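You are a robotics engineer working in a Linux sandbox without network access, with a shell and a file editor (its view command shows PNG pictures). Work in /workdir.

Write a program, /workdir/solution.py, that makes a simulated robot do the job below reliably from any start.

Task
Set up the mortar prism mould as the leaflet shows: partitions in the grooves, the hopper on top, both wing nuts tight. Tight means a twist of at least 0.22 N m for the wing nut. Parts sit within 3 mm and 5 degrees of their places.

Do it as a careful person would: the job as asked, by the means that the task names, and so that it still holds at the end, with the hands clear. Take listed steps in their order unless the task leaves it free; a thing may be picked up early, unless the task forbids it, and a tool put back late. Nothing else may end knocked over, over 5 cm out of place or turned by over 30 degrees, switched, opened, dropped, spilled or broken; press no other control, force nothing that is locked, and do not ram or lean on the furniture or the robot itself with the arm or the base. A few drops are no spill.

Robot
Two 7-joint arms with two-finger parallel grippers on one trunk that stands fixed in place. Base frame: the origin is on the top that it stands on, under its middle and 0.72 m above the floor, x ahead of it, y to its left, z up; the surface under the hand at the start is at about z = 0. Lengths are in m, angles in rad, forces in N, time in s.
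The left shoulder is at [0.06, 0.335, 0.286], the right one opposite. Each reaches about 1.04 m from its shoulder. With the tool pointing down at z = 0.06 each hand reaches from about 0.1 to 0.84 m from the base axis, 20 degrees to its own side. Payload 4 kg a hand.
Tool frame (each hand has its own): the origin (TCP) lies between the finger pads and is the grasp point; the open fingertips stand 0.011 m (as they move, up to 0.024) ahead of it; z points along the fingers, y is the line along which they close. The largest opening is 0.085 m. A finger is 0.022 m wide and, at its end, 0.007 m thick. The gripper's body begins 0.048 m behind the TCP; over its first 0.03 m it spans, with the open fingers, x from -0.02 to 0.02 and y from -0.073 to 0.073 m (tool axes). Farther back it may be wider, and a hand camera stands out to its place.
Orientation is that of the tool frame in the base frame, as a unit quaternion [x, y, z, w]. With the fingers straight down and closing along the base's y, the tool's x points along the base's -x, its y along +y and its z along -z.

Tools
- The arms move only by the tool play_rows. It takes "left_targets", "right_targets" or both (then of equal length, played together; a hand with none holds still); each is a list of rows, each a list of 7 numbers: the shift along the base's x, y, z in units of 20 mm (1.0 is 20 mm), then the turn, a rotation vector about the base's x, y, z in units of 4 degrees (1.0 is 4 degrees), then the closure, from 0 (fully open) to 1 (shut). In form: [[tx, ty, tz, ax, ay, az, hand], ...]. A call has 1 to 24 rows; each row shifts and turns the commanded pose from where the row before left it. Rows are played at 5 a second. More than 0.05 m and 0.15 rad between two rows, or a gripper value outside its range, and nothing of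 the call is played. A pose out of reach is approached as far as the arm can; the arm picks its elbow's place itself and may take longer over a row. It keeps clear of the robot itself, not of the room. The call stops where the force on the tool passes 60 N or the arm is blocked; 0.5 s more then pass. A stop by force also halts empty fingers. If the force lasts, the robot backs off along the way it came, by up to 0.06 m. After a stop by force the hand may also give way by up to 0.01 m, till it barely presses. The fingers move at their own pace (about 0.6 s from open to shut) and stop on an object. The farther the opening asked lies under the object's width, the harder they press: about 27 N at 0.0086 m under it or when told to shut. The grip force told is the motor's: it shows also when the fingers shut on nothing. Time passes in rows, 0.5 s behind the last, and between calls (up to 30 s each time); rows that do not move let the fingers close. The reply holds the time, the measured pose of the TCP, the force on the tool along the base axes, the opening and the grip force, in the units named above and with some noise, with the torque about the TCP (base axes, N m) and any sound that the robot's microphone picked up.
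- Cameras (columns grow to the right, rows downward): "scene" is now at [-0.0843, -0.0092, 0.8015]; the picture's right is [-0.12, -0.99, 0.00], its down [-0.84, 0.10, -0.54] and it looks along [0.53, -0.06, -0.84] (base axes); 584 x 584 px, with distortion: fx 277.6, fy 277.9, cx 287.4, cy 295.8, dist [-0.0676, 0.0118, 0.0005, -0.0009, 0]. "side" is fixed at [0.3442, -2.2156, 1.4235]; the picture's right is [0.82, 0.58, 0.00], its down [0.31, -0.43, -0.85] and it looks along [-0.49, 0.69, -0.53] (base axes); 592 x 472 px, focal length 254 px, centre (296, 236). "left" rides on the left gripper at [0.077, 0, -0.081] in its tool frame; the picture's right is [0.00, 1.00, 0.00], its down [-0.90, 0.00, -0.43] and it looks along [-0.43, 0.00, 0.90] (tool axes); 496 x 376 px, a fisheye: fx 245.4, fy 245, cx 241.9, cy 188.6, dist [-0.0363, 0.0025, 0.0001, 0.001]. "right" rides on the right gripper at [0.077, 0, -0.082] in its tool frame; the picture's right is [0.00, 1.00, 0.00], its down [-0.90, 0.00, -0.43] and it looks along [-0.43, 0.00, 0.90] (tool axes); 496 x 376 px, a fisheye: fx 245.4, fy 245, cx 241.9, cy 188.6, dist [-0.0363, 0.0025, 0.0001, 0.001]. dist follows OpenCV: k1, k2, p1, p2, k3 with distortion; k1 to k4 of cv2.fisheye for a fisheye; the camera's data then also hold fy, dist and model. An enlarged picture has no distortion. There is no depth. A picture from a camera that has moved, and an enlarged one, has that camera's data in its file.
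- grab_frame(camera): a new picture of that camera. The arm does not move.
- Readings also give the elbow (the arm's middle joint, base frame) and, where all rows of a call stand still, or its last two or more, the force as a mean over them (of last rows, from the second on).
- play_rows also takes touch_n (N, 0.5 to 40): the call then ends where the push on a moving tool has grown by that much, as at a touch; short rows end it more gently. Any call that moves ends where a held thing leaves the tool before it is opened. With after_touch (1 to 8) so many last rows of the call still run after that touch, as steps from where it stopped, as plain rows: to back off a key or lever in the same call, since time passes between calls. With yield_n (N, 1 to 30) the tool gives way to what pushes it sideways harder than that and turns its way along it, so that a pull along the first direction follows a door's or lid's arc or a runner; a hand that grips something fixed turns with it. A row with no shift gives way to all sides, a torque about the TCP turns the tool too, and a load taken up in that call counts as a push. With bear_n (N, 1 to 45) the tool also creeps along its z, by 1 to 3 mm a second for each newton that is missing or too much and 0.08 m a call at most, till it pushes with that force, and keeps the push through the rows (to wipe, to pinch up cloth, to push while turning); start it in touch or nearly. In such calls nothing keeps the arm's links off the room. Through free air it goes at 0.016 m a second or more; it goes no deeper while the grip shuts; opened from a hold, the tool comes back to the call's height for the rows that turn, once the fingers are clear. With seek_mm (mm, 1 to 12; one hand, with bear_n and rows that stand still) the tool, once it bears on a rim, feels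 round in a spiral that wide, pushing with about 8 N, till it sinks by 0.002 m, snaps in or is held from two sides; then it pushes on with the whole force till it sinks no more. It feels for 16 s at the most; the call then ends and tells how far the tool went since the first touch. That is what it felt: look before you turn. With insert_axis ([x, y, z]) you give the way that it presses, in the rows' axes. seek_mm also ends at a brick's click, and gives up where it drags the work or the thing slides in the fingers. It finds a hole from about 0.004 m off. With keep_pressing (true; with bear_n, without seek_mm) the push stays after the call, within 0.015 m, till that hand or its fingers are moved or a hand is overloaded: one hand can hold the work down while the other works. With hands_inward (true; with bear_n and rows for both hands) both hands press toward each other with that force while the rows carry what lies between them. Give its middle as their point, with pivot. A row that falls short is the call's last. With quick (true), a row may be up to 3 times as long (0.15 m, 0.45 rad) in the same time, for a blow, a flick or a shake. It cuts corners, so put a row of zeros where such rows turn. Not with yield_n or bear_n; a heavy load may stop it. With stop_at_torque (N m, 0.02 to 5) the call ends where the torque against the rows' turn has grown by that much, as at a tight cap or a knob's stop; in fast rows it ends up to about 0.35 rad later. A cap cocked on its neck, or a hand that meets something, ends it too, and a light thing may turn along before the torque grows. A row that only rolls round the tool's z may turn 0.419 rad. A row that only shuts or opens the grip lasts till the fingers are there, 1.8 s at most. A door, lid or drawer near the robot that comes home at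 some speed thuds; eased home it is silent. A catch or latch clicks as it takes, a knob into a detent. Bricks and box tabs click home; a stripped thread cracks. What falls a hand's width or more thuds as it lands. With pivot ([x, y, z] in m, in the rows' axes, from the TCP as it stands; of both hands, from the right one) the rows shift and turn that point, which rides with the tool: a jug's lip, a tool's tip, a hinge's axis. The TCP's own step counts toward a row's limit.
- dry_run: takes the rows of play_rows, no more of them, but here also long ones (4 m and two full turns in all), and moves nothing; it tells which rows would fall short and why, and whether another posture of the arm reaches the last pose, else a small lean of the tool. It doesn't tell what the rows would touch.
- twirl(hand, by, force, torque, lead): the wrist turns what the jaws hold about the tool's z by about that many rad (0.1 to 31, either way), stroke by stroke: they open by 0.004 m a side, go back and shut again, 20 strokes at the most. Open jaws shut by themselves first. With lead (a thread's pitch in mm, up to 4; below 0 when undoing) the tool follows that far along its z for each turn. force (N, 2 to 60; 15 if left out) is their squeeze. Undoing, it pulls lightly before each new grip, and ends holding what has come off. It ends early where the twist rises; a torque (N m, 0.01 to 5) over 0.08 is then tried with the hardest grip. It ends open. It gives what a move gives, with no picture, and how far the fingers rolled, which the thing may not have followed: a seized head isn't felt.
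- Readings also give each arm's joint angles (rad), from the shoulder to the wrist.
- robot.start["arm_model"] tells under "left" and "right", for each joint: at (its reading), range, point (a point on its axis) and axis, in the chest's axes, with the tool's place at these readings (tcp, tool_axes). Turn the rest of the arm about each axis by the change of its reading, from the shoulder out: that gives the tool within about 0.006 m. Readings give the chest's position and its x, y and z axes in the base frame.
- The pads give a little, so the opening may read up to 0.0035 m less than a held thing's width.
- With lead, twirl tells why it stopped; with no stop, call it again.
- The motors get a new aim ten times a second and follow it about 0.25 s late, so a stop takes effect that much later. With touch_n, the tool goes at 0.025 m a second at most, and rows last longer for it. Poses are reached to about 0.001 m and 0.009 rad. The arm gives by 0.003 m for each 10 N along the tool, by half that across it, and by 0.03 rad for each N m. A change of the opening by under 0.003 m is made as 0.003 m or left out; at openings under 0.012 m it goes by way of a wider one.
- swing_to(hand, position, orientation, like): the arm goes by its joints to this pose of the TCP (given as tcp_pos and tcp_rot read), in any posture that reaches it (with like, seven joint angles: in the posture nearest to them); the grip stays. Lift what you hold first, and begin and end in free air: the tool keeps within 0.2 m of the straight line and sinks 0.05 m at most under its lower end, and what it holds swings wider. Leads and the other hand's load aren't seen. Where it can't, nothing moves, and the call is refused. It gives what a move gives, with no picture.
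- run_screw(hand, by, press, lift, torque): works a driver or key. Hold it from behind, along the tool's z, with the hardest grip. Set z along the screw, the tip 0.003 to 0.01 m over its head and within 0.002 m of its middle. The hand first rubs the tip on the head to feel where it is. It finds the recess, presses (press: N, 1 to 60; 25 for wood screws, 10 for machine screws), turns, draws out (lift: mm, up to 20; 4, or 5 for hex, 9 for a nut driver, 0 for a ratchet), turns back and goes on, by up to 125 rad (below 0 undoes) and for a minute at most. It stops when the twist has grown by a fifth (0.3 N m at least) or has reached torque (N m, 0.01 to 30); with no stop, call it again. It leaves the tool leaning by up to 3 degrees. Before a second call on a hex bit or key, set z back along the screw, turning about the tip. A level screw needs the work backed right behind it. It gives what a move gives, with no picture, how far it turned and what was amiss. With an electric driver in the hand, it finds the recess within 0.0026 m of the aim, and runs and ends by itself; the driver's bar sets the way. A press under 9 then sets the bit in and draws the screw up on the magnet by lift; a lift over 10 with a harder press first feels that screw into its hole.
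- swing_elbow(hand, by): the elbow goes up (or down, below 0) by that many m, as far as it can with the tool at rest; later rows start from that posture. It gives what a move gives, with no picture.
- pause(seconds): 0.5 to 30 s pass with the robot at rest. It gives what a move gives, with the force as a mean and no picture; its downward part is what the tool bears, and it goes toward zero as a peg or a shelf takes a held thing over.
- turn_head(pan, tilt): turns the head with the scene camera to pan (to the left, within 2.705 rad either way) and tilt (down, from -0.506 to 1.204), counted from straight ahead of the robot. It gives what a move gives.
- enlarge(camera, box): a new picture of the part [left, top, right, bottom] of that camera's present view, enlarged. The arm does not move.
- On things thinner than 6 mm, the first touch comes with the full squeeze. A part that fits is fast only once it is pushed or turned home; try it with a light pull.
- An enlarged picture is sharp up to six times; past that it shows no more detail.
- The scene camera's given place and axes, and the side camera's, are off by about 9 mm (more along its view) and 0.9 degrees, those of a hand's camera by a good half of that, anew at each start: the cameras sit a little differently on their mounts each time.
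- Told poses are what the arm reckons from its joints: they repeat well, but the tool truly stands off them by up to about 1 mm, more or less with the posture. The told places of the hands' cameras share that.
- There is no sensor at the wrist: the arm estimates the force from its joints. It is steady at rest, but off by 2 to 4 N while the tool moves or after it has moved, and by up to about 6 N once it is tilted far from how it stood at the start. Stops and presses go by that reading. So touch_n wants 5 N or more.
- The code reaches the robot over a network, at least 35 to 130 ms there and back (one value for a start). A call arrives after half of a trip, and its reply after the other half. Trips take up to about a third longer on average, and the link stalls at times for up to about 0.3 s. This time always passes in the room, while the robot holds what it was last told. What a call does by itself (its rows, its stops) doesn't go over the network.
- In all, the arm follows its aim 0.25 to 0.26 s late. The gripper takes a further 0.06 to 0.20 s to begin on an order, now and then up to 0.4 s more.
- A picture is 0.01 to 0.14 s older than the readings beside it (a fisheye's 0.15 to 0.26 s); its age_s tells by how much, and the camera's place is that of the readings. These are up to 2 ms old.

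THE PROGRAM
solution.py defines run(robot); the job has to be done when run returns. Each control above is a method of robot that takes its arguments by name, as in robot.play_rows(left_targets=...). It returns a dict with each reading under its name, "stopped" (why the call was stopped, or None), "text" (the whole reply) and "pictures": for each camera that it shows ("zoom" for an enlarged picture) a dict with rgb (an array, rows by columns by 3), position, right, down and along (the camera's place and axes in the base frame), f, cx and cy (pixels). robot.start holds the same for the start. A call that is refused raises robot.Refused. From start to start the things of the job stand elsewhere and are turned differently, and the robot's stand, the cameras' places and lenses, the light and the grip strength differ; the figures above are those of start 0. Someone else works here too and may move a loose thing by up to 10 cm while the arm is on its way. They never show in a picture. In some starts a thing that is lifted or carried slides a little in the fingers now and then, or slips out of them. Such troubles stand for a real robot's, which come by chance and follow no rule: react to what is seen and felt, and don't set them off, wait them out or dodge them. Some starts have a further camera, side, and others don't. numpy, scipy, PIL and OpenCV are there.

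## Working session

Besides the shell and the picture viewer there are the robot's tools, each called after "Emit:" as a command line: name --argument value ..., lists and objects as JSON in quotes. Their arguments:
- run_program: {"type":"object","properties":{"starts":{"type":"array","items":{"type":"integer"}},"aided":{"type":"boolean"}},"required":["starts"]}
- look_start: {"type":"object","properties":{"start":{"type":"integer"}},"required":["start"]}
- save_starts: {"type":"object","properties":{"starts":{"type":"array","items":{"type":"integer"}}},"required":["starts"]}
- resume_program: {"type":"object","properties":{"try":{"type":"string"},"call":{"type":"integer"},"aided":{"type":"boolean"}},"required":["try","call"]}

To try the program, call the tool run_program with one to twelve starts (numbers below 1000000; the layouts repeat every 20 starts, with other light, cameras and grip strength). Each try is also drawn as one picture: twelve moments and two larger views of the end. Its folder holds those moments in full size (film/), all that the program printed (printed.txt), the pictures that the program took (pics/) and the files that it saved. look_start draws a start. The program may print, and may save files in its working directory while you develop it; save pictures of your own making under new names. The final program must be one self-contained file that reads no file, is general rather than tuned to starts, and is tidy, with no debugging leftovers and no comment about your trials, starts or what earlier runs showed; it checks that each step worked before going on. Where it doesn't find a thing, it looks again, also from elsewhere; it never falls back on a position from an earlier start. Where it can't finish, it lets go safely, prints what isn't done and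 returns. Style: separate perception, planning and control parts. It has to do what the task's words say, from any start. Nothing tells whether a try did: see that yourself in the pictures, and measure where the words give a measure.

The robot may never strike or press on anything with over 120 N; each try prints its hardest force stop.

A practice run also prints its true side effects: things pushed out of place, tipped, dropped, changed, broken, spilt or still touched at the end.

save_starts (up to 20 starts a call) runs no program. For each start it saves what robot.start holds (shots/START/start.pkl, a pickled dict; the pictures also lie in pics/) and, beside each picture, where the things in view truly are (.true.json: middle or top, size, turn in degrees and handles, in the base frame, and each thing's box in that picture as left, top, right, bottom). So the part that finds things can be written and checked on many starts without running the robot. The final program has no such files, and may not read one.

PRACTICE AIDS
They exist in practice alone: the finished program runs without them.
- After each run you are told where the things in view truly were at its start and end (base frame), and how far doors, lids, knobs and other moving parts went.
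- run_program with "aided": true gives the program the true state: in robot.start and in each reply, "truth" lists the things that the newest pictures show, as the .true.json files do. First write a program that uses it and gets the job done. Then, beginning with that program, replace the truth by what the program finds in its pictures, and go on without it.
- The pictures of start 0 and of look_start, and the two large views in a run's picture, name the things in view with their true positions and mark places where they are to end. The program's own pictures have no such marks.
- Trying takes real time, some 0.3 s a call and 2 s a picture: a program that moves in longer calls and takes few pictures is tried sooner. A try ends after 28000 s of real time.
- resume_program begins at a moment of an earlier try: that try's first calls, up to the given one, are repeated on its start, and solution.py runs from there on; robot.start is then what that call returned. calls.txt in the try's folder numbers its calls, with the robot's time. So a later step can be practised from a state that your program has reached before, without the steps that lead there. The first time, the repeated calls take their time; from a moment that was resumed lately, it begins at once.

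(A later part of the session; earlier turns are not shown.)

```bash
cd /workdir/dev; cat src/q_route.py; cat src/t_control.py
```

```text
JOINT_MARGIN, GENTLE_SWAY = 0.12, 5 * DEG
LINK_CLEARANCE, TRAVEL_CLEARANCE, NARROW = 0.015, 0.012, 0.4
TRUNK = box(-0.16, 0.05, -0.05, 0.05, 0, 0.9)


def least_gap(solids, centres, radii):
    """For each row of sphere centres, the least distance of its spheres to the solids."""
    middle = (centres.min(axis=1) + centres.max(axis=1)) / 2
    extent = (np.linalg.norm(centres - middle[:, None], axis=2) + radii).max(axis=1)
    near = solids.gaps(middle) < extent + 0.05
    least = np.full(len(centres), 0.05)
    for i in np.flatnonzero(near.any(axis=1)):
        rows = near[i]
        gaps = solids.only([i]).gaps(centres[rows].reshape(-1, 3)).reshape(rows.sum(), -1) - radii
        least[rows] = np.minimum(least[rows], gaps.min(axis=1))
    return least


def carried(body, poses):
    """The body's sphere centres at each of the poses."""
    poses = np.asarray(poses)
    return body.centres @ poses[:, :3, :3].transpose(0, 2, 1) + poses[:, None, :3, 3]


def body_gap(solids, body, poses):
    return least_gap(solids, carried(body, poses), body.radii)


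def sphere_gap(centres, radii, others, other_radii):
    between = np.linalg.norm(centres[:, :, None] - others[..., None, :, :], axis=3)
    return (between - radii[:, None] - other_radii).min(axis=(1, 2))


def link_spheres(kinematics, q):
    """Sphere centres along upper arm, forearm and wrist for rows of joint angles, and their radii."""
    tools, points, _ = kinematics.forward(q)
    shoulder, elbow, wrist, flange = points[:, 1], points[:, 3], points[:, 5], points[:, 6]
    chain = [shoulder + s * (elbow - shoulder) for s in np.linspace(0.3, 1, 7)]
    chain += [elbow + s * (wrist - elbow) for s in np.linspace(0.2, 1, 7)]
    chain += [wrist + s * (flange - wrist) for s in np.linspace(0.3, 0.95, 4)]
    radii = [0.052] * 5 + [0.06, 0.072, 0.058] + [0.05] * 5 + [0.058] + [0.048] * 4
    return np.stack(chain, axis=1), np.array(radii), tools


def straight(A, B, extra_turn=0.0, step=0.04, turn_step=0.13):
    """Tool poses from A to B; the roll about the tool's z is changed by extra_turn."""
    axis = np.cross(A[:3, 2], B[:3, 2])
    lean = unit(axis) * np.arctan2(np.linalg.norm(axis), A[:3, 2] @ B[:3, 2])
    rest = (Rotation.from_rotvec(lean).as_matrix() @ A[:3, :3]).T @ B[:3, :3]
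    roll = np.arctan2(rest[1, 0], rest[0, 0]) + extra_turn
    if distance(A, B) < 1e-4 and np.linalg.norm(lean) < 1e-3:
        turn_step *= 2.5
    n = int(np.ceil(max(distance(A, B) / step, np.hypot(roll, np.linalg.norm(lean)) / turn_step, 1e-3)))
    shares = np.arange(1, n + 1)[:, None] / n
    poses = np.tile(np.eye(4), (n, 1, 1))
    poses[:, :3, 3] = A[:3, 3] + shares * (B[:3, 3] - A[:3, 3])
    poses[:, :3, :3] = (Rotation.from_rotvec(shares * lean).as_matrix() @ A[:3, :3]
                        @ Rotation.from_rotvec(shares * roll * Z).as_matrix())
    return list(poses)


def through(poses, step=0.04):
    return [T for A, B in zip(poses, poses[1:]) for T in straight(A, B, step=step)]


class Route:
    """Tool poses to follow, with swings by the joints (each to a pose and a posture) between two stretches."""

    def __init__(self, before, swings=(), after=()):
        self.before, self.swings, self.after = list(before), list(swings), list(after)

    def __len__(self):
        return len(self.before) + len(self.after) + 20 * len(self.swings)


def raised(T, height, x=None, y=None):
    return pose([T[0, 3] if x is None else x, T[1, 3] if y is None else y, max(T[2, 3], height)], T[:3, :3])


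class Router:
    """Finds postures and routes for one arm among fixed solids and the other arm."""

    def __init__(self, kinematics, solids, other_arm, body, laden=False):
        self.kinematics, self.other_arm, self.body, self.laden = kinematics, other_arm, body, laden
        self.link_room, self.hand_room, self.sway = LINK_CLEARANCE, TRAVEL_CLEARANCE, np.inf
        self.futile = []
        x, y, z = kinematics.shoulder
        self.inward = -np.sign(y)
        self.column = cylinder(x, y, 0.05, 0, z + 0.06)
        self.solids = solids + TRUNK + cylinder(x, -y, 0.052, 0, z + 0.06)

    def narrow(self):
        """Make do with less clearance from now on. Returns whether that is a change."""
        ample = self.link_room == LINK_CLEARANCE
        self.link_room, self.hand_room = NARROW * LINK_CLEARANCE, NARROW * TRAVEL_CLEARANCE
        return ample

    def link_gap(self, q):
        """How far the arm's links are from everything, and the hand from the robot itself."""
        centres, radii, tools = link_spheres(self.kinematics, q)
        hand = carried(Spheres(self.body.centres[::4], self.body.radii[::4]), tools), self.body.radii[::4]
        other = self.other_arm.centres, self.other_arm.radii
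        return np.min([least_gap(self.solids, centres, radii),
                       least_gap(self.column, centres[:, 10:], radii[10:]) + 0.01,
                       sphere_gap(centres, radii, *other), sphere_gap(*hand, *other) + 0.008,
                       sphere_gap(*hand, centres[:, :7], radii[:7])], axis=0)

    def hand_gap(self, poses):
        return body_gap(self.solids + self.column, self.body, poses)

    def trace(self, q, poses):
        """The joint angles along tool poses, for each row of q, and whether the arm can follow."""
        trail, able = [], np.ones(len(q), bool)
        floor = np.minimum(JOINT_MARGIN, self.kinematics.margin(q) - 0.01)
        for T in poses:
            before = q
            q, error = self.kinematics.settle(q, T, 2)
            able &= (error < 0.002) & (self.kinematics.margin(q) > floor) & (np.abs(q - before).max(axis=1) < 0.45)
            trail.append(q)
            if not able.any():
                break
        return np.stack(trail, axis=1), able

    def awkwardness(self, q):
        """Least for an elbow that is high and inward, with shoulder and wrist bent the usual way."""
        elbow = self.kinematics.forward(q)[1][:, 3]
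        return -3 * elbow[:, 2] - self.inward * elbow[:, 1] + 0.8 * (q[:, 1] < 0) + 0.8 * (q[:, 5] < 0)

    def postures(self, T, then=()):
        """Clear postures at T from which the tool can go on through `then`, the best first."""
        q = self.kinematics.postures(T, np.linspace(-1.5, 1.5, 21))
        q = q[self.kinematics.margin(q) > JOINT_MARGIN + 0.04]
        if not len(q):
            return q
        trail, able = self.trace(q, [T] + through([T, *then]))
        q, trail = q[able], trail[able]
        if not len(q):
            return q
        ends = trail[:, [0, trail.shape[1] // 2, -1]]
        gap = self.link_gap(ends.reshape(-1, 7)).reshape(len(q), -1).min(axis=1)
        order = np.argsort(self.awkwardness(q) - 20 * gap
                           - 2 * np.minimum(self.kinematics.margin(trail).min(axis=1), 0.6))
        return q[order[gap[order] > self.link_room + 0.003]]

    def follows(self, q, poses, then=()):
        """The joint angles at the last pose, if the links stay clear all the way and through `then`."""
        trail, able = self.trace(q[None], poses + through([poses[-1], *then]))
        if not able[0]:
            return None
        gaps = self.link_gap(np.vstack([q, trail[0]]))
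        return trail[0, len(poses) - 1] if gaps.min() > min(self.link_room, gaps[0] - MM) else None

    def can_swing(self, first, last, clear):
        """Whether a swing between two postures keeps near the straight line, level and clear."""
        if any(np.abs([first, last] - ends)[:, :4].max() < 0.7 for ends in self.futile):
            return False
        swing = np.linspace(first, last, 30)
        tools = self.kinematics.forward(swing)[0]
        stray = tools - np.linspace(tools[0], tools[-1], 30)
        if (np.linalg.norm(stray[:, :3, 3], axis=1).max() > (0.1 if self.futile else 0.17)
                or np.linalg.norm(stray[:, 2, :3], axis=1).max() > self.sway
                or tools[:, 2, 3].min() < tools[[0, -1], 2, 3].min() - 0.04
                or tools[:, 2, 2].max() > tools[[0, -1], 2, 2].max() + 0.3):
            return False
        gaps = self.link_gap(swing)
        return gaps.min() > min(self.link_room, gaps[0] - MM) and clear(tools)

    def easier_posture(self, q, T):
        """A much less awkward posture for the same tool pose, to which the arm can swing; or None."""
        limit = self.awkwardness(q[None])[0] - 0.35

        def clear(tools):
            return self.hand_gap(tools).min() > 2 * TRAVEL_CLEARANCE

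        return next((other for other in self.postures(T)[:8]
                     if self.awkwardness(other[None])[0] < limit and self.can_swing(q, other, clear)), None)

    @staticmethod
    def unbending(q):
        """The postures by which a wrist that is bent backward straightens, rolls over, and bends the usual way."""
        rolled = q - np.pi * np.sign(q) * (0, 0, 0, 0, 1, 0, 1)
        postures = np.array([q, rolled, rolled])
        postures[:, 5] *= (0.1, -0.1, -1)
        return postures[:3 * (q[5] < 0)]

    def upright(self, q):
        """Postures with the upper arm upright, among which the shoulder changes sides while the tool rests."""
        postures = np.array([(a, 0, 0.45 * self.inward - a, 1.8, 0, np.pi - 1.8, 0) for a in np.linspace(-2, 2, 7)])
        return postures * self.kinematics.signs + q * (0, 0, 0, 0, 0, 0, 1)

    def swing_chain(self, first, lasts, hubs, clear):
        """A short chain of swings from `first` to one of `lasts`, by way of the hubs; None if none is found."""
        nodes = np.vstack([first, lasts, *hubs])
        apart = np.linalg.norm((nodes[:, None] - nodes) * (1, 1, 1, 1, 0.7, 0.7, 0.3), axis=2)
        left = apart[:, 1:len(lasts) + 1].min(axis=1)
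        queue, done = [(0.0, 0.0, [0])], set()
        for _ in range(1500):
            while queue and queue[0][2][-1] in done:
                heapq.heappop(queue)
            if not queue:
                break
            _, cost, chain = heapq.heappop(queue)
            if len(chain) > 1 and not self.can_swing(*nodes[chain[-2:]], clear):
                continue
            if 0 < chain[-1] <= len(lasts):
                return nodes[chain[1:]]
            done.add(chain[-1])
            for node, step in enumerate(0.5 + apart[chain[-1]] ** 2):
                heapq.heappush(queue, (cost + step + 2 * left[node], cost + step, chain + [node]))
        return None

    def route(self, q, start, goal, then=(), swings=0):
        """A clear route from the present pose to the goal, with no swing, one or several; or None."""
        ends = self.hand_gap([start, goal])
        if ends[1] < 0:
            return None
        limits = np.minimum(ends - MM, self.hand_room)

        def clear(poses):
            away = np.linalg.norm(np.array(poses)[:, None, :3, 3] - [start[:3, 3], goal[:3, 3]], axis=2)
            return (self.hand_gap(poses) > np.minimum((limits + 0.05 * away).min(axis=1), self.hand_room)).all()

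        def distinct(poses):
            return poses[:1] + [B for A, B in zip(poses, poses[1:]) if distance(A, B) > MM]

        def legs(A, B):
            lift, drop = raised(start, A[2, 3]), raised(goal, B[2, 3])
            return through(distinct([start, lift, A]), 0.03), through(distinct([B, drop, goal]), 0.03)

        mid_y = self.kinematics.shoulder[1] + 0.2 * self.inward
        stations = [(start, goal)] + [(raised(start, h), raised(goal, h)) for h in (0.15, 0.2, 0.3)]
        stations += [(raised(start, h, x, y), raised(goal, h, x, y))
                     for h in (0.2, 0.3) for x, y in ((0.36, None), (0.38, mid_y), (0.45, mid_y))]
        for A, B in stations if not swings else ():
            out, back = legs(A, B)
            roll = rotation_between(A, B) @ A[:3, 2]
            for extra in (0.0, -2 * np.pi * np.sign(roll)):
                poses = out + straight(A, B, extra) + back
                if clear(poses) and self.follows(q, poses, then) is not None:
                    return Route(poses)

        arrivals = self.postures(goal, then) if swings else ()
        for A, B in (stations[2:] if swings == 1 else stations[:4]) if len(arrivals) else ():
            out, back = legs(A, B)
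            first = self.follows(q, out) if out else q
            if first is None or not clear(out + [B] + back):
                continue
            trail, able = self.trace(arrivals[:12], [goal] + back[::-1] + [B])
            lasts = [last for last in trail[able, -1] if self.follows(last, [B] + back, then) is not None]
            if not lasts or min(A[2, 3], B[2, 3]) < 0.12:
                continue
            turned = [turn(Z, yaw) @ A for yaw in np.arange(6) * np.pi / 3]
            hubs = [A, B] + [raised(T, 0.28, 0.42, y) for T in turned for y in (mid_y, mid_y + 0.2 * self.inward)]
            hubs = [self.postures(T)[::3] for T in hubs] if swings > 1 else []
            hubs += [self.unbending(first), self.upright(first), self.upright(lasts[0])] * (swings > 1)
            chain = self.swing_chain(first, lasts, hubs, clear)
            if chain is not None:
                return Route(out, zip([*self.kinematics.forward(chain)[0][:-1], B], chain), back)
        return None

    def way_out(self, q, start):
        """A short move that takes the hand clear of what is close, or the joints off their limits; or None."""
        def freedom(poses, joints):
            return (np.minimum(self.hand_gap(poses) / self.hand_room, 1.5).mean()
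                    + min(4 * self.kinematics.margin(joints[None])[0], 2.5))

        best, least = (freedom([start], q) + 0.15, None), min(self.hand_gap([start])[0], self.hand_room)
        for bearing, (out, up) in itertools.product(np.arange(12) * np.pi / 6, ((0.04, 0.02), (0.07, 0.04), (0.05, 0))):
            poses = straight(start, moved(start, turn(Z, bearing)[:3, :3] @ (out, 0, up)), step=0.01)
            joints = self.follows(q, poses) if self.hand_gap(poses).min() > least - 0.2 * MM else None
            if joints is not None and freedom(poses, joints) > best[0]:
                best = freedom(poses, joints), poses
        return best[1]

    def best_route(self, q, start, goals, then):
        """A short route to an early one of the goals; with no swing or, under a load, with those that sway least."""
        gentle = [(1, GENTLE_SWAY), (2, GENTLE_SWAY)] if self.laden else []
        for swings, self.sway in [(0, 0), *gentle, (1, np.inf), (2, np.inf)]:
            best = None
            for rank, goal in enumerate(goals):
                if best and best[0] < 2 * rank + len(straight(start, goal)):
                    continue
                route = self.route(q, start, goal, then, swings)
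                if route and (not best or 2 * rank + len(route) < best[0]):
                    best = 2 * rank + len(route), route
            if best:
                return best[1]
        return None


# ======================================================================
# Control: one arm with its gripper and camera
# ======================================================================

STRETCH = 9


class Setback(Exception):
    """A step did not go as planned."""


class Refused(Setback):
    """The robot refuses a call."""


class Blocked(Setback):
    """An arm finds no clear way."""


class Lost(Setback):
    """A part is not where it was thought to be."""


class Jammed(Lost):
    """The jaws cannot get round a part, or it does not come free."""


class Link:
    """The connection to the robot, with its newest readings."""

    def __init__(self, robot):
        self.robot, self.readings = robot, dict(robot.start)

    def call(self, name, **arguments):
        try:
            reply = getattr(self.robot, name)(**arguments)
        except self.robot.Refused as refusal:
            raise Refused(f"{name} was refused: {refusal}") from None
        self.readings.update(reply)
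        return reply


class Held:
    """A part in the jaws: its pose in the tool frame, and the least opening that still holds it."""

    def __init__(self, kind, grip, in_tool):
        self.kind, self.grip, self.in_tool = kind, grip, in_tool
        self.least = 0.6 * THICKNESS.get(kind, grip.width) - 2 * MM


class Arm:
    def __init__(self, link, side):
        self.link, self.side = link, side
        start = link.robot.start
        chest = pose(start["chest position"], np.array(start["chest axes"]).T)
        self.kinematics = Kinematics(start["arm_model"][side], chest)
        self.mount = Mount()
        self.lens = View(start["pictures"][side], Mount())
        self.lens_in_tool = inverse(self.pose) @ self.lens.told
        self.closure = 1 - min(self.opening / FULL_OPENING, 1)
        self.held, self.other, self.parked_body, self.base_frame = None, None, None, None

    def reading(self, name):
        return self.link.readings[f"{self.side}_{name}"]

    @property
    def pose(self):
        return pose(self.reading("tcp_pos"), Rotation.from_quat(self.reading("tcp_rot")).as_matrix())

    @property
    def joints(self):
        return np.array(self.reading("joint angles"))

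    @property
    def opening(self):
        return float(np.clip(self.reading("opening"), 0, FULL_OPENING))

    @property
    def force(self):
        return np.array(self.reading("ft_force"))

    @property
    def twist(self):
        return self.reading("moment")[2]

    @property
    def part(self):
        """The pose of the held part."""
        return self.pose @ self.held.in_tool

    def tool_for(self, part):
        """The tool pose that brings the held part to that pose."""
        return part @ inverse(self.held.in_tool)

    def rows_to(self, poses):
        rows, last = [], self.pose
        for T in poses:
            rows.append([*(T[:3, 3] - last[:3, 3]) / 0.02, *rotation_between(last, T) / (4 * DEG), self.closure])
            last = T
        return [[float(v) for v in row] for row in rows]

    def order(self, name, **arguments):
        """One call that moves this arm. Returns why it stopped early, if it did."""
        stopped = self.link.call(name, **arguments)["stopped"]
        for arm in (self, self.other):
            if arm.held and arm.opening < arm.held.least:
                name, arm.held = arm.held.kind.name, None
                raise Lost(f"the {name} slipped out of the jaws")
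        return stopped

    def play(self, poses, **options):
        """Lead the tool through the poses. A held part that only shifts in the jaws does not end the move."""
        jolts = 0
        while poses:
            poses = straight(self.pose, poses[0], step=0.048, turn_step=0.145) + poses[1:]
            part, poses = poses[:24], poses[24:]
            stopped = self.order("play_rows", **{f"{self.side}_targets": self.rows_to(part)}, **options)
            if stopped and "left the tool" in stopped and jolts < 5:
                reached = np.argmin([distance(T, self.pose) + 0.1 * angle_between(T, self.pose) for T in part])
                poses, jolts = part[reached:] + poses, jolts + 1
            elif stopped:
                return stopped
        return None

    def set_opening(self, opening):
        self.closure = float(np.clip(1 - opening / FULL_OPENING, 0, 1))
        self.rest(1)

    def rest(self, rows=2, **options):
        still = [[0.0] * 6 + [self.closure]] * rows
        return self.order("play_rows", **{f"{self.side}_targets": still}, **options)

    def move(self, goal, step=0.03, **options):
        return self.play(straight(self.pose, goal, step=step), **options)

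    def roll(self, angle, step=0.27, **options):
        """Turn the tool clockwise about the vertical. The place aimed at stays, even if the tool is pushed aside."""
        angles, start = np.linspace(0, angle, int(np.ceil(abs(angle) / step)) + 1)[1:], self.pose
        return self.play([pose(start[:3, 3], turn(Z, -a)[:3, :3] @ start[:3, :3]) for a in angles], **options)

    def free_elbow(self):
        """Raise the elbow if it has wandered to the trunk, as when the tool rolls far. Returns whether it rose."""
        x, y, z = self.reading("elbow")
        if np.hypot(x, y) < 0.16:
            self.order("swing_elbow", hand=self.side, by=0.3)
            say('   elbow',(x,y,z),self.reading('elbow'))
        return self.reading("elbow")[2] > z + 0.01

    def travel(self, poses, still_clear):
        """Play the poses stretch by stretch, as long as the rest is clear from the posture that the arm has come to."""
        for i in range(0, len(poses), STRETCH):
            if i and not still_clear(poses[i:]):
                return False
            stopped = self.play(poses[i:i + STRETCH])
            if stopped:
                raise Setback(f"the {self.side} arm was stopped: {stopped}")
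        return True

    def swing(self, T, joints):
        stopped = self.order("swing_to", hand=self.side, position=T[:3, 3].tolist(), like=joints.tolist(),
                             orientation=Rotation.from_matrix(T[:3, :3]).as_quat().tolist())
        if stopped and "left the tool" not in stopped:
            raise Setback(f"the {self.side} arm was stopped: {stopped}")
        return not stopped

    def links(self):
        """The arm from its foot to its wrist, as spheres."""
        centres, radii, _ = link_spheres(self.kinematics, self.joints[None])
        x, y, z = self.kinematics.shoulder
        return Spheres(centres[0], radii) + Spheres(lattice([x], [y], np.linspace(0.03, z, 7)), 0.05)

    def hand(self):
        """The hand and what it holds, as spheres in the tool frame."""
        load = self.held.kind.spheres.at(self.held.in_tool) if self.held else Spheres()
        return gripper_spheres(round(self.opening, 3)) + load

    def body(self):
        return self.links() + self.hand().at(self.pose)

    def view(self, picture):
        return View(picture, self.mount, gripper_solids(self.opening).at(self.pose), self.links() + self.other.body())

    def look_around(self):
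        """A whole picture from the hand's camera."""
        return self.view(self.link.call("grab_frame", camera=self.side)["pictures"][self.side])

    def look(self, points, margin=8):
        """An enlarged picture of the points from the hand's camera."""
        pixels = self.lens.project(points, self.pose @ self.lens_in_tool @ self.mount.error)
        size = np.array([self.lens.width, self.lens.height])
        pixels = np.clip(pixels, 0, size)
        low, high = pixels.min(axis=0) - margin, pixels.max(axis=0) + margin
        half = np.clip((high - low).max() / 2, 42, 170)
        middle = np.clip((low + high) / 2, half, size - half)
        frame = [int(v) for v in (*(middle - half), *(middle + half))]
        picture = self.link.call("enlarge", camera=self.side, box=frame)["pictures"]["zoom"]
        return self.view(picture)
```

```bash
cd /workdir/dev; cat src/v_survey.py; ls ../runs | tail -30
```

```text
# ======================================================================
# Control: travelling and surveying
# ======================================================================

PARK_OFFSET = 0.4
VANTAGES = ((0.0, 0.28), (0.07, 0.24), (0.03, 0.2))


def downward(x, y, z, yaw):
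    """The tool pointing down; at yaw 0 its camera is on the side of the base's +x."""
    return flat_pose(x, y, z, yaw) @ DOWN


class Cell:
    """The two arms and the scene that they work in."""

    def __init__(self, robot):
        self.link, self.scene = Link(robot), Scene()
        self.left, self.right = self.arms = Arm(self.link, "left"), Arm(self.link, "right")
        self.left.other, self.right.other = self.right, self.left
        self.vantages = itertools.cycle(VANTAGES)

    def router(self, arm):
        return Router(arm.kinematics, BENCH + self.scene.obstacles(), arm.other.body(), arm.hand(), bool(arm.held))

    def ease(self, arm):
        """Swing the elbow back where it has wandered to an awkward place."""
        joints = self.router(arm).easier_posture(arm.joints, arm.pose)
        if joints is not None:
            say('  ease',arm.joints.round(1))
            with contextlib.suppress(Refused):
                arm.swing(arm.pose, joints)

    def go(self, arm, goals, then=()):
        """Travel to one of the goals, from which the arm can go on through `then`."""
        router = self.router(arm)

        def still_clear(poses):
            return router.follows(arm.joints, poses) is not None

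        def swing(T, joints):
            try:
                return arm.swing(T, joints)
            except Refused:
                say('   refused',arm.joints.round(1),joints.round(1))
                router.futile.append(np.array([arm.joints, joints]))
                return False

        def make_room():
            """Try what may open a route. Returns whether there was anything left to try."""
            if arm.free_elbow():
                return True
            way_out = router.way_out(arm.joints, arm.pose)
            say('   narrow or way out',bool(way_out))
            if way_out:
                arm.travel(way_out, still_clear)
            return bool(way_out) or router.narrow()

        for _ in range(12):
            route = router.best_route(arm.joints, arm.pose, goals, then)
            if not route and make_room():
                continue
            if not route:
                break
            predicted(router, arm, route)
            if (arm.travel(route.before, still_clear) and all(swing(*ends) for ends in route.swings)
                    and arm.travel(route.after, still_clear)):
                if router.follows(arm.joints, [arm.pose], then) is not None:
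                    predicted(router, arm)
                    return
                router.futile.append(np.array([arm.joints] * 2))
            say('   replan', arm.joints)
        raise Blocked(f"the {arm.side} arm finds no clear way")

    def hover(self, arm, x, y, z, yaw):
        """Bring the tool to about that place, pointing down, and let it come to rest."""
        inward = -np.sign(y - self.scene.base.place[1])
        self.go(arm, [downward(x + dx, y + inward * dy, z, yaw + turned * DEG)
                      for dy in (0, 0.04, 0.08) for dx in (0, 0.05) for turned in (0, -15, 15, -30, 30)])
        arm.rest(1)

    def park(self, arm):
        """Take the arm well aside of the base plate."""
        x, y, _ = self.scene.base.place
        aside = np.sign(arm.kinematics.shoulder[1])
        if aside * (arm.pose[1, 3] - y) < PARK_OFFSET - 0.09 or arm.pose[2, 3] < 0.23:
            self.hover(arm, x, y + aside * PARK_OFFSET, 0.28, 0)
        self.ease(arm)
        arm.parked_body = arm.body()

    def first_look(self):
        """Find the walls and the base plate, roughly, in the first pictures; failing that, with the head turned."""
        pictures = self.link.robot.start["pictures"]
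        views, robot = [arm.view(pictures[arm.side]) for arm in self.arms], self.left.body() + self.right.body()
        for pan in (None, 0.3, -0.4, 0.7):
            if pan:
                self.link.call("turn_head", pan=pan, tilt=1.0)
                pictures = self.link.call("grab_frame", camera="scene")["pictures"]
            views.append(View(pictures["scene"], Mount(), None, robot))
            bases = [poses[0] for view in views for poses in find_by_colour(view, BASE)]
            if bases:
                base = max(bases, key=lambda thing: thing.score)
                base.frame = flat_pose(*base.place, wrap(yaw_of(base.frame), np.pi))
                self.scene.base = base
                return self.scene.map_room(BenchMap(views), 0.01)
        raise Setback("the base plate is not found")

    def calibrate(self, arm):
        """Fit the camera's mount, and the base plate, to three close views of the plate."""
        base, views = self.scene.base, []
        for yaw in (np.pi, np.pi / 2, 0):
            self.hover(arm, *base.place[:2], 0.19, yaw)
            views.append(arm.look(base.points, margin=20))
        found = [poses[0] for view in views for poses in find_by_colour(view, BASE) if poses[0].score > 0.85]
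        if found:
            yaw = np.mean([wrap(yaw_of(thing.frame), np.pi) for thing in found])
            base.frame = flat_pose(*np.mean([thing.place for thing in found], axis=0), yaw)
        for reach in (0.008, 0.003):
            base = base.fitted(views, reach, mount=arm.mount)
        if base.score < 0.5:
            raise Setback("the base plate does not show clearly")
        self.scene.base, arm.base_frame = base, base.frame

    def check_slot(self, arm, views, slot, guesses):
        """Note the part that sits right in a slot, or the partition wedged there. Returns its pose, or None."""
        slot.thing = None
        thing, seated, seen = find_seated(views, self.scene, arm.base_frame, slot, guesses)
        if seated:
            slot.thing = thing
        elif slot.kind is PARTITION and thing.score > SURE:
            self.scene.note(thing)
        else:
            return None
        return seen

    def note_seated(self, arm, views):
        """Note the parts that are in their slots already, as one may be that slipped out of the jaws over it."""
        scene = self.scene
        for step in scene.steps:
            for slot in (slot for slot in step if not slot.thing):
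                seat = arm.base_frame @ inverse(scene.base.frame) @ scene.seat(slot)
                if slot.kind is NUT:
                    guesses = [lifted(seat, -share * NUT_TRAVEL) @ turn(Z, yaw * DEG)
                               for share in (0, 0.5, 1) for yaw in range(0, 180, 20)]
                else:
                    guesses = [lifted(seat, proud) for proud in (0, 0.01, 0.02)]
                self.check_slot(arm, views, slot, guesses)
            if not all(slot.thing for slot in step):
                return

    def survey(self):
        """Look over the whole bench with both hands' cameras, from other places each time, and list the loose parts."""
        scene, views, close = self.scene, [], {arm: [] for arm in self.arms}
        ahead, height = next(self.vantages)
        for arm, steps in ((self.right, (-0.38, -0.19, 0)), (self.left, (0.4, 0.2, 0))):
            self.park(arm.other)
            for yaw, order in ((np.pi, steps), (0, steps[::-1])):
                for step in order:
                    self.hover(arm, scene.base.place[0] + ahead, scene.base.place[1] + step, height, yaw)
                    views.append(arm.look_around())
                    if step == 0 and arm.base_frame is not None:
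                        close[arm].append(arm.look(scene.base.points))
                if arm.base_frame is None:
                    self.calibrate(arm)
        self.park(self.left)
        self.note_seated(self.left, close[self.left])
        bench = BenchMap(views)
        if not len(scene.spots):
            scene.map_room(bench, 0.005)
        plates = [thing for thing in scene.things if thing.kind in THICKNESS]
        unmoved = [plate for plate in plates if still_there(views, plate)]
        scene.mishaps += [plate.place for plate in plates if plate not in unmoved]
        scene.things = find_parts(views, scene.base, scene.fixed(), scene.wanted(), scene.mishaps, unmoved)
        scene.spots, scene.elbow_room = bench.elbow_room(union(t.solids for t in scene.things if t.kind.colour))
068_start351
068_start354
068_start357
068_start358
069_start400
069_start401
069_start402
069_start403
069_start404
069_start405
069_start406
069_start407
069_start408
069_start409
069_start410
069_start411
070_start412
070_start413
070_start414
070_start415
070_start416
070_start417
070_start418
070_start419
070_start420
070_start421
070_start422
070_start423
072_start413
073_start413
```

```bash
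cd /workdir/runs/070_start413; ls; cat printed.txt; head -c 6000 calls.txt
```

```text
calls.txt
film
film.png
pics
printed.txt
solution.py
Setback: the left arm was stopped: stopped in row 9 (left hand): the arm was blocked (upper arm on something outside); the commanded pose is now the measured one.
Setback: the wing nut is not where it was seen.
The mould is set up and both wing nuts are tight.
1 2.9 s play_rows
2 5.2 s play_rows
3 6.8 s play_rows
4 7.6 s play_rows
5 13.9 s swing_to
6 16.3 s play_rows
7 17.1 s play_rows
8 17.1 s grab_frame
9 19.3 s play_rows
10 20.1 s play_rows
11 20.1 s grab_frame
12 21.8 s play_rows
13 22.5 s play_rows
14 22.6 s grab_frame
15 23.8 s play_rows
16 24.5 s play_rows
17 24.6 s enlarge
18 27.0 s play_rows
19 28.3 s play_rows
20 29.1 s play_rows
21 29.1 s enlarge
22 31.5 s play_rows
23 32.9 s play_rows
24 33.7 s play_rows
25 33.7 s enlarge
26 35.2 s play_rows
27 36.0 s play_rows
28 36.0 s grab_frame
29 36.1 s enlarge
30 38.4 s play_rows
31 39.9 s play_rows
32 40.0 s grab_frame
33 42.3 s play_rows
34 43.8 s play_rows
35 43.9 s grab_frame
36 48.3 s play_rows
37 50.7 s play_rows
38 51.4 s play_rows
39 52.2 s play_rows
40 52.2 s grab_frame
41 54.2 s play_rows
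42 54.9 s play_rows
43 55.0 s grab_frame
44 66.0 s swing_to
45 66.8 s play_rows
46 66.8 s grab_frame
47 68.0 s play_rows
48 68.8 s play_rows
49 68.8 s enlarge
50 98.9 s play_rows
51 113.2 s swing_to
52 113.9 s play_rows
53 114.7 s play_rows
54 114.8 s enlarge
55 117.2 s play_rows
56 118.5 s play_rows
57 119.3 s play_rows
58 119.3 s enlarge
59 121.0 s play_rows
60 121.7 s play_rows
61 121.8 s grab_frame
62 121.8 s enlarge
63 124.2 s play_rows
64 124.9 s play_rows
65 125.0 s grab_frame
66 126.8 s play_rows
67 127.5 s play_rows
68 127.6 s grab_frame
69 133.1 s swing_to
70 152.4 s play_rows
71 154.9 s play_rows
72 157.5 s play_rows
73 158.8 s play_rows
74 160.3 s play_rows
75 160.4 s enlarge
76 161.8 s play_rows
77 162.5 s play_rows
78 162.6 s enlarge
79 164.3 s play_rows
80 165.1 s play_rows
81 167.9 s play_rows
82 169.0 s play_rows
83 170.0 s play_rows
84 171.5 s play_rows
85 172.5 s play_rows
86 175.7 s play_rows
87 177.8 s play_rows
88 178.6 s play_rows
89 179.5 s play_rows
90 179.6 s enlarge
91 180.7 s play_rows
92 181.7 s play_rows
93 181.7 s enlarge
94 182.6 s play_rows
95 184.6 s play_rows
96 185.8 s play_rows
97 186.9 s play_rows
98 187.9 s play_rows
99 188.6 s play_rows
100 188.7 s enlarge
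101 191.7 s play_rows
102 192.5 s play_rows
103 193.9 s play_rows
104 196.7 s play_rows
105 199.1 s play_rows
106 201.5 s play_rows
107 202.4 s play_rows
108 203.4 s play_rows
109 204.2 s play_rows
110 204.4 s enlarge
111 205.3 s play_rows
112 206.1 s play_rows
113 206.2 s enlarge
114 208.2 s play_rows
115 208.9 s play_rows
116 211.8 s play_rows
117 213.0 s play_rows
118 214.2 s play_rows
119 215.5 s play_rows
120 216.7 s play_rows
121 220.7 s play_rows
122 223.5 s swing_to
123 225.2 s swing_to
124 228.5 s swing_to
125 230.0 s swing_to
126 231.0 s play_rows
127 231.7 s play_rows
128 232.7 s play_rows
129 232.7 s enlarge
130 233.8 s play_rows
131 234.8 s play_rows
132 234.8 s enlarge
133 235.8 s play_rows
134 237.8 s play_rows
135 238.8 s play_rows
136 239.9 s play_rows
137 240.9 s play_rows
138 241.7 s play_rows
139 241.7 s enlarge
140 244.0 s play_rows
141 247.7 s play_rows
142 249.9 s play_rows
143 251.7 s play_rows
144 253.7 s swing_to
145 254.9 s play_rows
146 256.2 s play_rows
147 257.0 s play_rows
148 257.1 s enlarge
149 258.5 s play_rows
150 259.3 s play_rows
151 259.3 s enlarge
152 262.9 s play_rows
153 263.8 s play_rows
154 266.6 s play_rows
155 267.8 s play_rows
156 268.9 s play_rows
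157 270.5 s play_rows
158 271.4 s play_rows
159 273.8 s play_rows
160 276.2 s play_rows
161 276.9 s play_rows
162 278.0 s play_rows
163 278.1 s enlarge
164 278.2 s enlarge
165 279.4 s play_rows
166 280.3 s play_rows
167 280.4 s enlarge
168 280.4 s enlarge
169 286.1 s play_rows
170 287.7 s play_rows
171 292.6 s play_rows
172 298.0 s play_rows
173 298.9 s play_rows
174 301.7 s play_rows
175 302.6 s play_rows
176 304.0 s play_rows
177 305.4 s play_rows
178 306.3 s play_rows
179 307.1 s play_rows
180 307.1 s enlarge
181 309.3 s play_rows
182 311.7 s play_rows
183 313.9 s play_rows
184 315.3 s play_rows
185 316.1 s play_rows
186 316.1 s enlarge
187 317.5 s play_rows
188 318.2 s play_rows
189 318.3 s enlarge
190 321.6 s play_rows
191 322.4 s play_rows
192 325.4 s play_rows
193 326.4 s play_rows
194 327.6 s play_rows
195 329.2 s play_rows
196 330.5 s play_rows
197 332.9 s play_rows
198 335.3 s play_rows
199 336.1 s play_rows
200 337.0 s play_rows
201 337.1 s enlarge
202 337.2 s enlarge
203 338.3 s play_rows
204 339.3 s play_rows
205 339.3 s enlarge
206 339.4 s enlarge
207 345.0 s play_rows
208 346.6 s play_rows
209 351.7 s play_rows
210 357.1 s play_rows
211 358.1 s play_rows
212 360.9 s play_rows
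213 361.7 s play_rows
214 363.1 s play_rows
215 364.2 s play_rows
216 365.2 s play_rows
217 365.9 s play_rows
218 366.0 s enlarge
219 367.9 s play_rows
220 370.0 s play_rows
221 372.8 s swing_to
222 374.0 s play_rows
223 375.3 s play_rows
224 376.1 s play_rows
225 376.1 s enlarge
226 377.5 s play_rows
227 378.3 s play_rows
228 378.3 s enlarge
229 379.8 s play_rows
230 380.5 s play_rows
231 383.3 s play_rows
232 384.5 s play_rows
233 385.6 s play_rows
234 387.2 s play_rows
235 388.1 s play_rows
236 390.6 s play_rows
237 392.4 s play_rows
238 393.2 s play_rows
239 394.2 s play_rows
240 394.2 s enlarge
241 394.3 s enlarge
242 395.4 s play_rows
243 396.4 s play_rows
244 396.5 s enlarge
245 396.5 s enlarge
246 402.2 s play_rows
247 403.7 s play_rows
248 408.7 s play_rows
249 414.1 s play_rows
250 415.0 s play_rows
251 417.9 s play_rows
252 418.7 s play_rows
253 420.0 s play_rows
254 421.4 s play_rows
255 422.4 s play_rows
256 423.1 s play_rows
257 423.2 s enlarge
258 425.0 s play_rows
259 427.4 s play_rows
260 429.6 s play_rows
261 431.1 s play_rows
262 431.8 s play_rows
263 431.9 s enlarge
264 433.2 s play_rows
265 434.0 s play_rows
266 434.1 s enlarge
267 437.8 s play_rows
268 438.6 s play_rows
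269 441.4 s play_rows
270 442.8 s play_rows
271 444.0 s play_rows
272 445.5 s play_rows
273 446.5 s play_rows
274 448.9 s play_rows
275 450.3 s play_rows
276 451.1 s play_rows
277 452.0 s play_rows
278 452.1 s enlarge
279 452.1 s enlarge
280 453.5 s play_rows
281 454.5 s play_rows
282 454.6 s enlarge
283 454.6 s enlarge
284 460.3 s play_rows
28
```

```bash
cd /workdir/dev; cat hooks.py; cat lim.py; cat layouts.py; cat inject.py | head -30; cat L.sh; cat ../runs/073_start413/printed.txt; tail -5 ../runs/070_start413/calls.txt
```

```text
import pickle, time, traceback
STRICT=False; LIMIT=1900
np.set_printoptions(precision=4,suppress=True,linewidth=200)
def six(T): return np.r_[T[:3,3]*1000,Rotation.from_matrix(T[:3,:3]).as_rotvec()/DEG].round(1)
LOG=open('log.txt','w'); NOW={'t':0,'n':0,'p':0}
def say(*a): print('%4d p%d %.0fs'%(NOW['n'],NOW['p'],NOW['t']),*a,file=LOG,flush=True)
def truth(link,name,near=None):
    if 'truth' in link.robot.start:
        t=[x for x in link.call('grab_frame',camera='scene')['truth'] if name in x['name']]
        if near is not None: t=sorted(t,key=lambda x:np.linalg.norm(x['centre']-near[:3,3]))[:1]
        say('     truth',[(x['centre'],x['yaw'],x.get('tilt')) for x in t],'' if near is None else near[:3,3])
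_call=Link.call
def call(self,name,**k):
    NOW['n']+=1
    if NOW['t']>LIMIT: raise RuntimeError('time')
    r=_call(self,name,**k); NOW['t']=r.get('time_s',NOW['t']); NOW['p']+=name in('grab_frame','enlarge')
    NOW.setdefault('truth',{}).update({(NOW['p'],i):x for i,x in enumerate(r.get('truth') or [])} if name=='grab_frame' else {})
    extra=[l[:130] for l in r.get('text','').split('\n') if l and not l.startswith(('left','right','chest','head','time_s','picture')) and 'as much as was asked' not in l and not l.startswith(('hardest press','stops so far'))]
    if extra and name not in('grab_frame','enlarge'): say('  !',name,*extra)
    return r
Link.call=call
def slim(v): return dict(rgb=v.rgb,told=v.told,f=v.f,centre=v.centre,model=v.model,dist=v.dist,blinds=(v.blinds.poses,v.blinds.halves,v.blinds.rounds),arms=(v.arms.centres,v.arms.radii),error=v.mount.error,mount=id(v.mount),tint=v.mount.bench_colour)
def slim_thing(t): return ((BASE,*PARTS).index(t.kind),*((t.kind.rests.index(t.rest),t.frame) if t.rest in t.kind.rests else (-1,t.pose)),t.score,t.ground)
def fat_thing(a,b,*c): k=(BASE,*PARTS)[a]; return Thing(k,k.rests[b],*c) if b>=0 else askew(k,*c[:2])
def keep(name,views,**k): pickle.dump(dict(views=[slim(v) for v in views],**k),open('v%03d_%s.pkl'%(NOW['p'],name),'wb'))
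def wrap_fn(owner,name,after):
    f=owner[name] if isinstance(owner,dict) else getattr(owner,name)
    def g(*a,**k):
        r=f(*a,**k); after(r,*a); return r
    owner.__setitem__(name,g) if isinstance(owner,dict) else setattr(owner,name,g)
def th(t): return t and '%s %s (%.4f %.4f %.4f) %.0f s%.2f'%(t.kind.name,t.rest.name,*t.place,yaw_of(t.frame)/DEG,t.score)
def desc(p):
    if not p: return 'NONE'
    if not p.grip: return 'SHOVE %s %s lean%.0f c%.1f'%(p.arm.side,((p.place.tool-p.pick.tool)[:2,3]*1e3).round(),tilt_of(p.pick.tool@DOWN)/DEG,p.cost)
    g=p.grip; return ('PINCH%.0f '%(g.width*1e3))*isinstance(g,Pinch)+'%s %s pitch%.0f roll%.0f bite%.0f open%.0f c%.1f'%(p.arm.side,'-> '+th(p.result) if p.result else 'slot' if p.place else 'edges',np.arcsin(g.contact[0,2])/DEG,np.arcsin(p.pick.tool[2,1])/DEG,g.bite*1e3,p.pick.opening*1e3,p.cost)
wrap_fn(Arm,'swing',lambda r,a,T,q: say('  swing',a.side,a.pose[:3,3],a.joints.round(1)))
PRED={}; TRAILS=open('trails.pkl','wb')
def predicted(router,arm,route=None):
    if route is not None: PRED['q']=None if route.swings else router.trace(arm.joints[None],route.before)[0][0,-1]
    elif PRED['q'] is not None:
        e=arm.kinematics.forward(np.array([PRED['q'],arm.joints]))[1][:,3]
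        if np.linalg.norm(e[0]-e[1])>0.03: say('   elbow off',e[1]-e[0],PRED['q'].round(2),arm.joints.round(2))
_rows=Arm.rows_to
def rows_to(self,poses):
    pickle.dump((self.side,self.joints,self.pose,np.array(poses)),TRAILS); TRAILS.flush(); return _rows(self,poses)
Arm.rows_to=rows_to
wrap_fn(Cell,'calibrate',lambda r,c,a: say('cal',six(a.base_frame),round(c.scene.base.score,2),six(a.mount.error)))
def _parts(r,views,base,fixed,wanted,mishaps,unmoved):
    say('survey','; '.join(th(t) for t in r)); pickle.dump(dict(truth=NOW.get('truth'),views=[slim(v) for v in views],base=base.frame,fixed=fixed.__dict__,mishaps=mishaps,unmoved=[slim_thing(t) for t in unmoved],wanted=[wanted[k] for k in PARTS]),open('survey%03d.pkl'%NOW['p'],'wb'))
wrap_fn(globals(),'find_parts',_parts)
def _rec(r,view,thing,others,*a): say(' see',th(r),'was',six(inverse(thing.frame)@r.frame) if r else th(thing)); keep('see',view,thing=slim_thing(thing),others=others.__dict__)
wrap_fn(globals(),'recognise',_rec)
def _held(r,view,kind,guess,tool,others,*a): say('  held',six(inverse(guess)@r.pose),round(r.support,2),r.count); keep('held',view,kind=kind.name,guess=guess,tool=tool,others=others.__dict__)
wrap_fn(globals(),'fit_held',_held)
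def _off(r,view,kind,guess,others): say('  offered',six(inverse(guess)@r.pose),round(r.support,2),r.count); keep('offer',[view],kind=kind.name,guess=guess,others=others.__dict__)
wrap_fn(globals(),'fit_offered',_off)
wrap_fn(globals(),'fit_mould',lambda r,view,scene,guess,o: say('  mould',six(inverse(guess)@r),'FAILED'*(r is guess)))
wrap_fn(Fitter,'line_up',lambda r,*a: say('PLAN',desc(r)))
wrap_fn(Fitter,'close_on',lambda r,f,a,*p: say('  grasp w=%.4f'%a.opening,a.reading('grasp_force')))
wrap_fn(Arm,'set_opening',lambda r,a,o: TRACE and say('  open',o,a.opening))
TRACE=False
wrap_fn(Fitter,'lower_into',lambda r,f,arm,slot,goal,o: say('  lowered',six(inverse(r)@arm.part),arm.force))
def self_link(arm): return arm.link
wrap_fn(globals(),'find_seated',lambda r,views,scene,frame,slot,g: keep('seated%d'%scene.slots.index(slot),views,frame=frame,guesses=g))
_misfit=misfit
def misfit(kind,part,seat):
    r=_misfit(kind,part,seat); say('  misfit',kind.name,(part[:3,3]-seat[:3,3])*1e3,'%.1f'%(r[1]/DEG)); return r
def checkpoint(f):
    sc=f.scene
    pickle.dump(dict(room=sc.room.__dict__,base=slim_thing(sc.base),things=[slim_thing(t) for t in sc.things],slots=[(s.seat,s.thing and slim_thing(s.thing)) for s in sc.slots],spots=(sc.spots,sc.elbow_room),arms=[(a.mount.error,a.base_frame,a.parked_body.__dict__) for a in f.arms],n=NOW['n']),open('state%04d.pkl'%NOW['n'],'wb'))
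def restore(f,path):
    d=pickle.load(open(path,'rb')); sc=f.scene
    sc.room=Solids(**d['room']); sc.base=fat_thing(*d['base']); sc.things=[fat_thing(*t) for t in d['things']]; sc.spots,sc.elbow_room=d['spots']; NOW['n']=d['n']
    for s,(seat,t) in zip(sc.slots,d['slots']): s.seat,s.thing=seat,t and fat_thing(*t)
    for a,(e,b,pb) in zip(f.arms,d['arms']): a.mount.error,a.base_frame,a.parked_body=e,b,Spheres(**pb)
_go=Cell.go
def go(self,arm,goals,then=()):
    try: _go(self,arm,goals,then)
    except Setback:
        pickle.dump(dict(side=arm.side,q=arm.joints,pose=arm.pose,goals=goals,then=then,solids=(BENCH+self.scene.obstacles()).__dict__,other=arm.other.body().__dict__,hand=arm.hand().__dict__),open('go%04d.pkl'%NOW['n'],'wb')); raise
Cell.go=go
_move=Job.move
def move(self,*a): checkpoint(self.fitter); say('----'); _move(self,*a)
Job.move=move
_run=run
def run(robot):
    try:
        for c in ('left','right','scene'):
            if c not in robot.start.setdefault('pictures',{}): robot.start['pictures'][c]=robot.grab_frame(camera=c)['pictures'][c]
        _run(robot); say('END')
    except Exception: say(traceback.format_exc())
LIMIT=2600
HOPPERS= {0: [0.473, -0.386], 1: [0.356, -0.428], 2: [0.352, -0.32], 3: [0.427, -0.37], 4: [0.319, -0.387], 5: [0.398, -0.375], 6: [0.264, -0.324], 7: [0.372, -0.408], 8: [0.38, -0.373], 9: [0.249, -0.144], 10: [0.284, -0.379], 11: [0.258, -0.172], 12: [0.308, -0.31], 13: [0.426, -0.358], 14: [0.318, -0.323], 15: [0.305, -0.388], 16: [0.277, -0.342], 17: [0.35, -0.35], 18: [0.274, -0.172], 19: [0.377, -0.183]}
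def layout(robot):
    c=[x['centre'][:2] for x in robot.start['truth'] if 'hopper' in x['name']][0]
    return min(HOPPERS,key=lambda s:np.hypot(*np.subtract(HOPPERS[s],c)))
INJECT={}; RNG=[np.random.default_rng(0)]
_travel=Arm.travel
def travel(self,poses,still_clear):
    k=self.held and self.held.kind.name
    if k and INJECT.get(k) and len(poses)>2:
        INJECT[k]-=1; n=RNG[0].integers(0,len(poses)+1)
        if n: _travel(self,poses[:n],still_clear)
        say('INJECT',k,n,len(poses),six(self.part)); held,self.held=self.held,None
        self.set_opening(self.opening+.008); self.rest(2); self.held=held; self.set_opening(0)
    return _travel(self,poses,still_clear)
Arm.travel=travel
_survey=Cell.survey
def survey(self):
    _survey(self)
    if 'truth' in self.link.robot.start and self.scene.mishaps:
        seen={}
        for k,x in sorted(NOW['truth'].items()):
            if k[0]>NOW['p']-14 and 'roller' not in x['name'] and 'leaflet' not in x['name']: seen[(x['name'],tuple(np.round(x['centre'],2)))]=x
        for x in seen.values():
            t=min([t for t in self.scene.things+self.scene.assembled()[1:] if t.kind.name in x['name']],key=lambda t:np.linalg.norm(t.place-x['centre']),default=None)
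            e=t and (t.place-x['centre']+(0,0,.014*(t.kind is HOPPER)))*1e3
            if t is None or np.abs(e[:2]).max()>5 or abs(e[2])>5+8*(t.kind is NUT) or x.get('tilt') and 'plate' in x['name']: say('  TRUE',x['name'],x['centre'],x['yaw'],x.get('tilt'),t and (t.rest.name,e.round()))
Cell.survey=survey
L () 
{ 
    awk -v a=$2 -v b=$3 '$1+0>=a && $1+0<=b' ../runs/$1/log.txt | grep -v 'swing\|ease\|twist' | cut -c1-${4:-150}
}
time_s: 370.0
left_tcp_pos: [0.3077, -0.0919, 0.2001]
left_tcp_rot: [-0.705, 0.709, -0.002, -0.004]
left_ft_force: [0.6, 0.4, 0.0]
left_moment: [-0.33, 0.06, 0.23]
left_opening: 0.0264
left_grasp_force: 0.1
left_joint angles: [0.564, 0.651, -0.798, 1.506, 0.482, 1.183, 0.136]
left_elbow: [0.2757, 0.2019, 0.623]
left joints allow a turn about the tool's z of: [3.491, -4.538]
hardest press of base, trunk or arm so far: 148 N
stops so far: 1
742 1186.5 s play_rows
743 1186.6 s enlarge
744 1189.2 s play_rows
745 1191.6 s play_rows
746 1192.3 s play_rows
```

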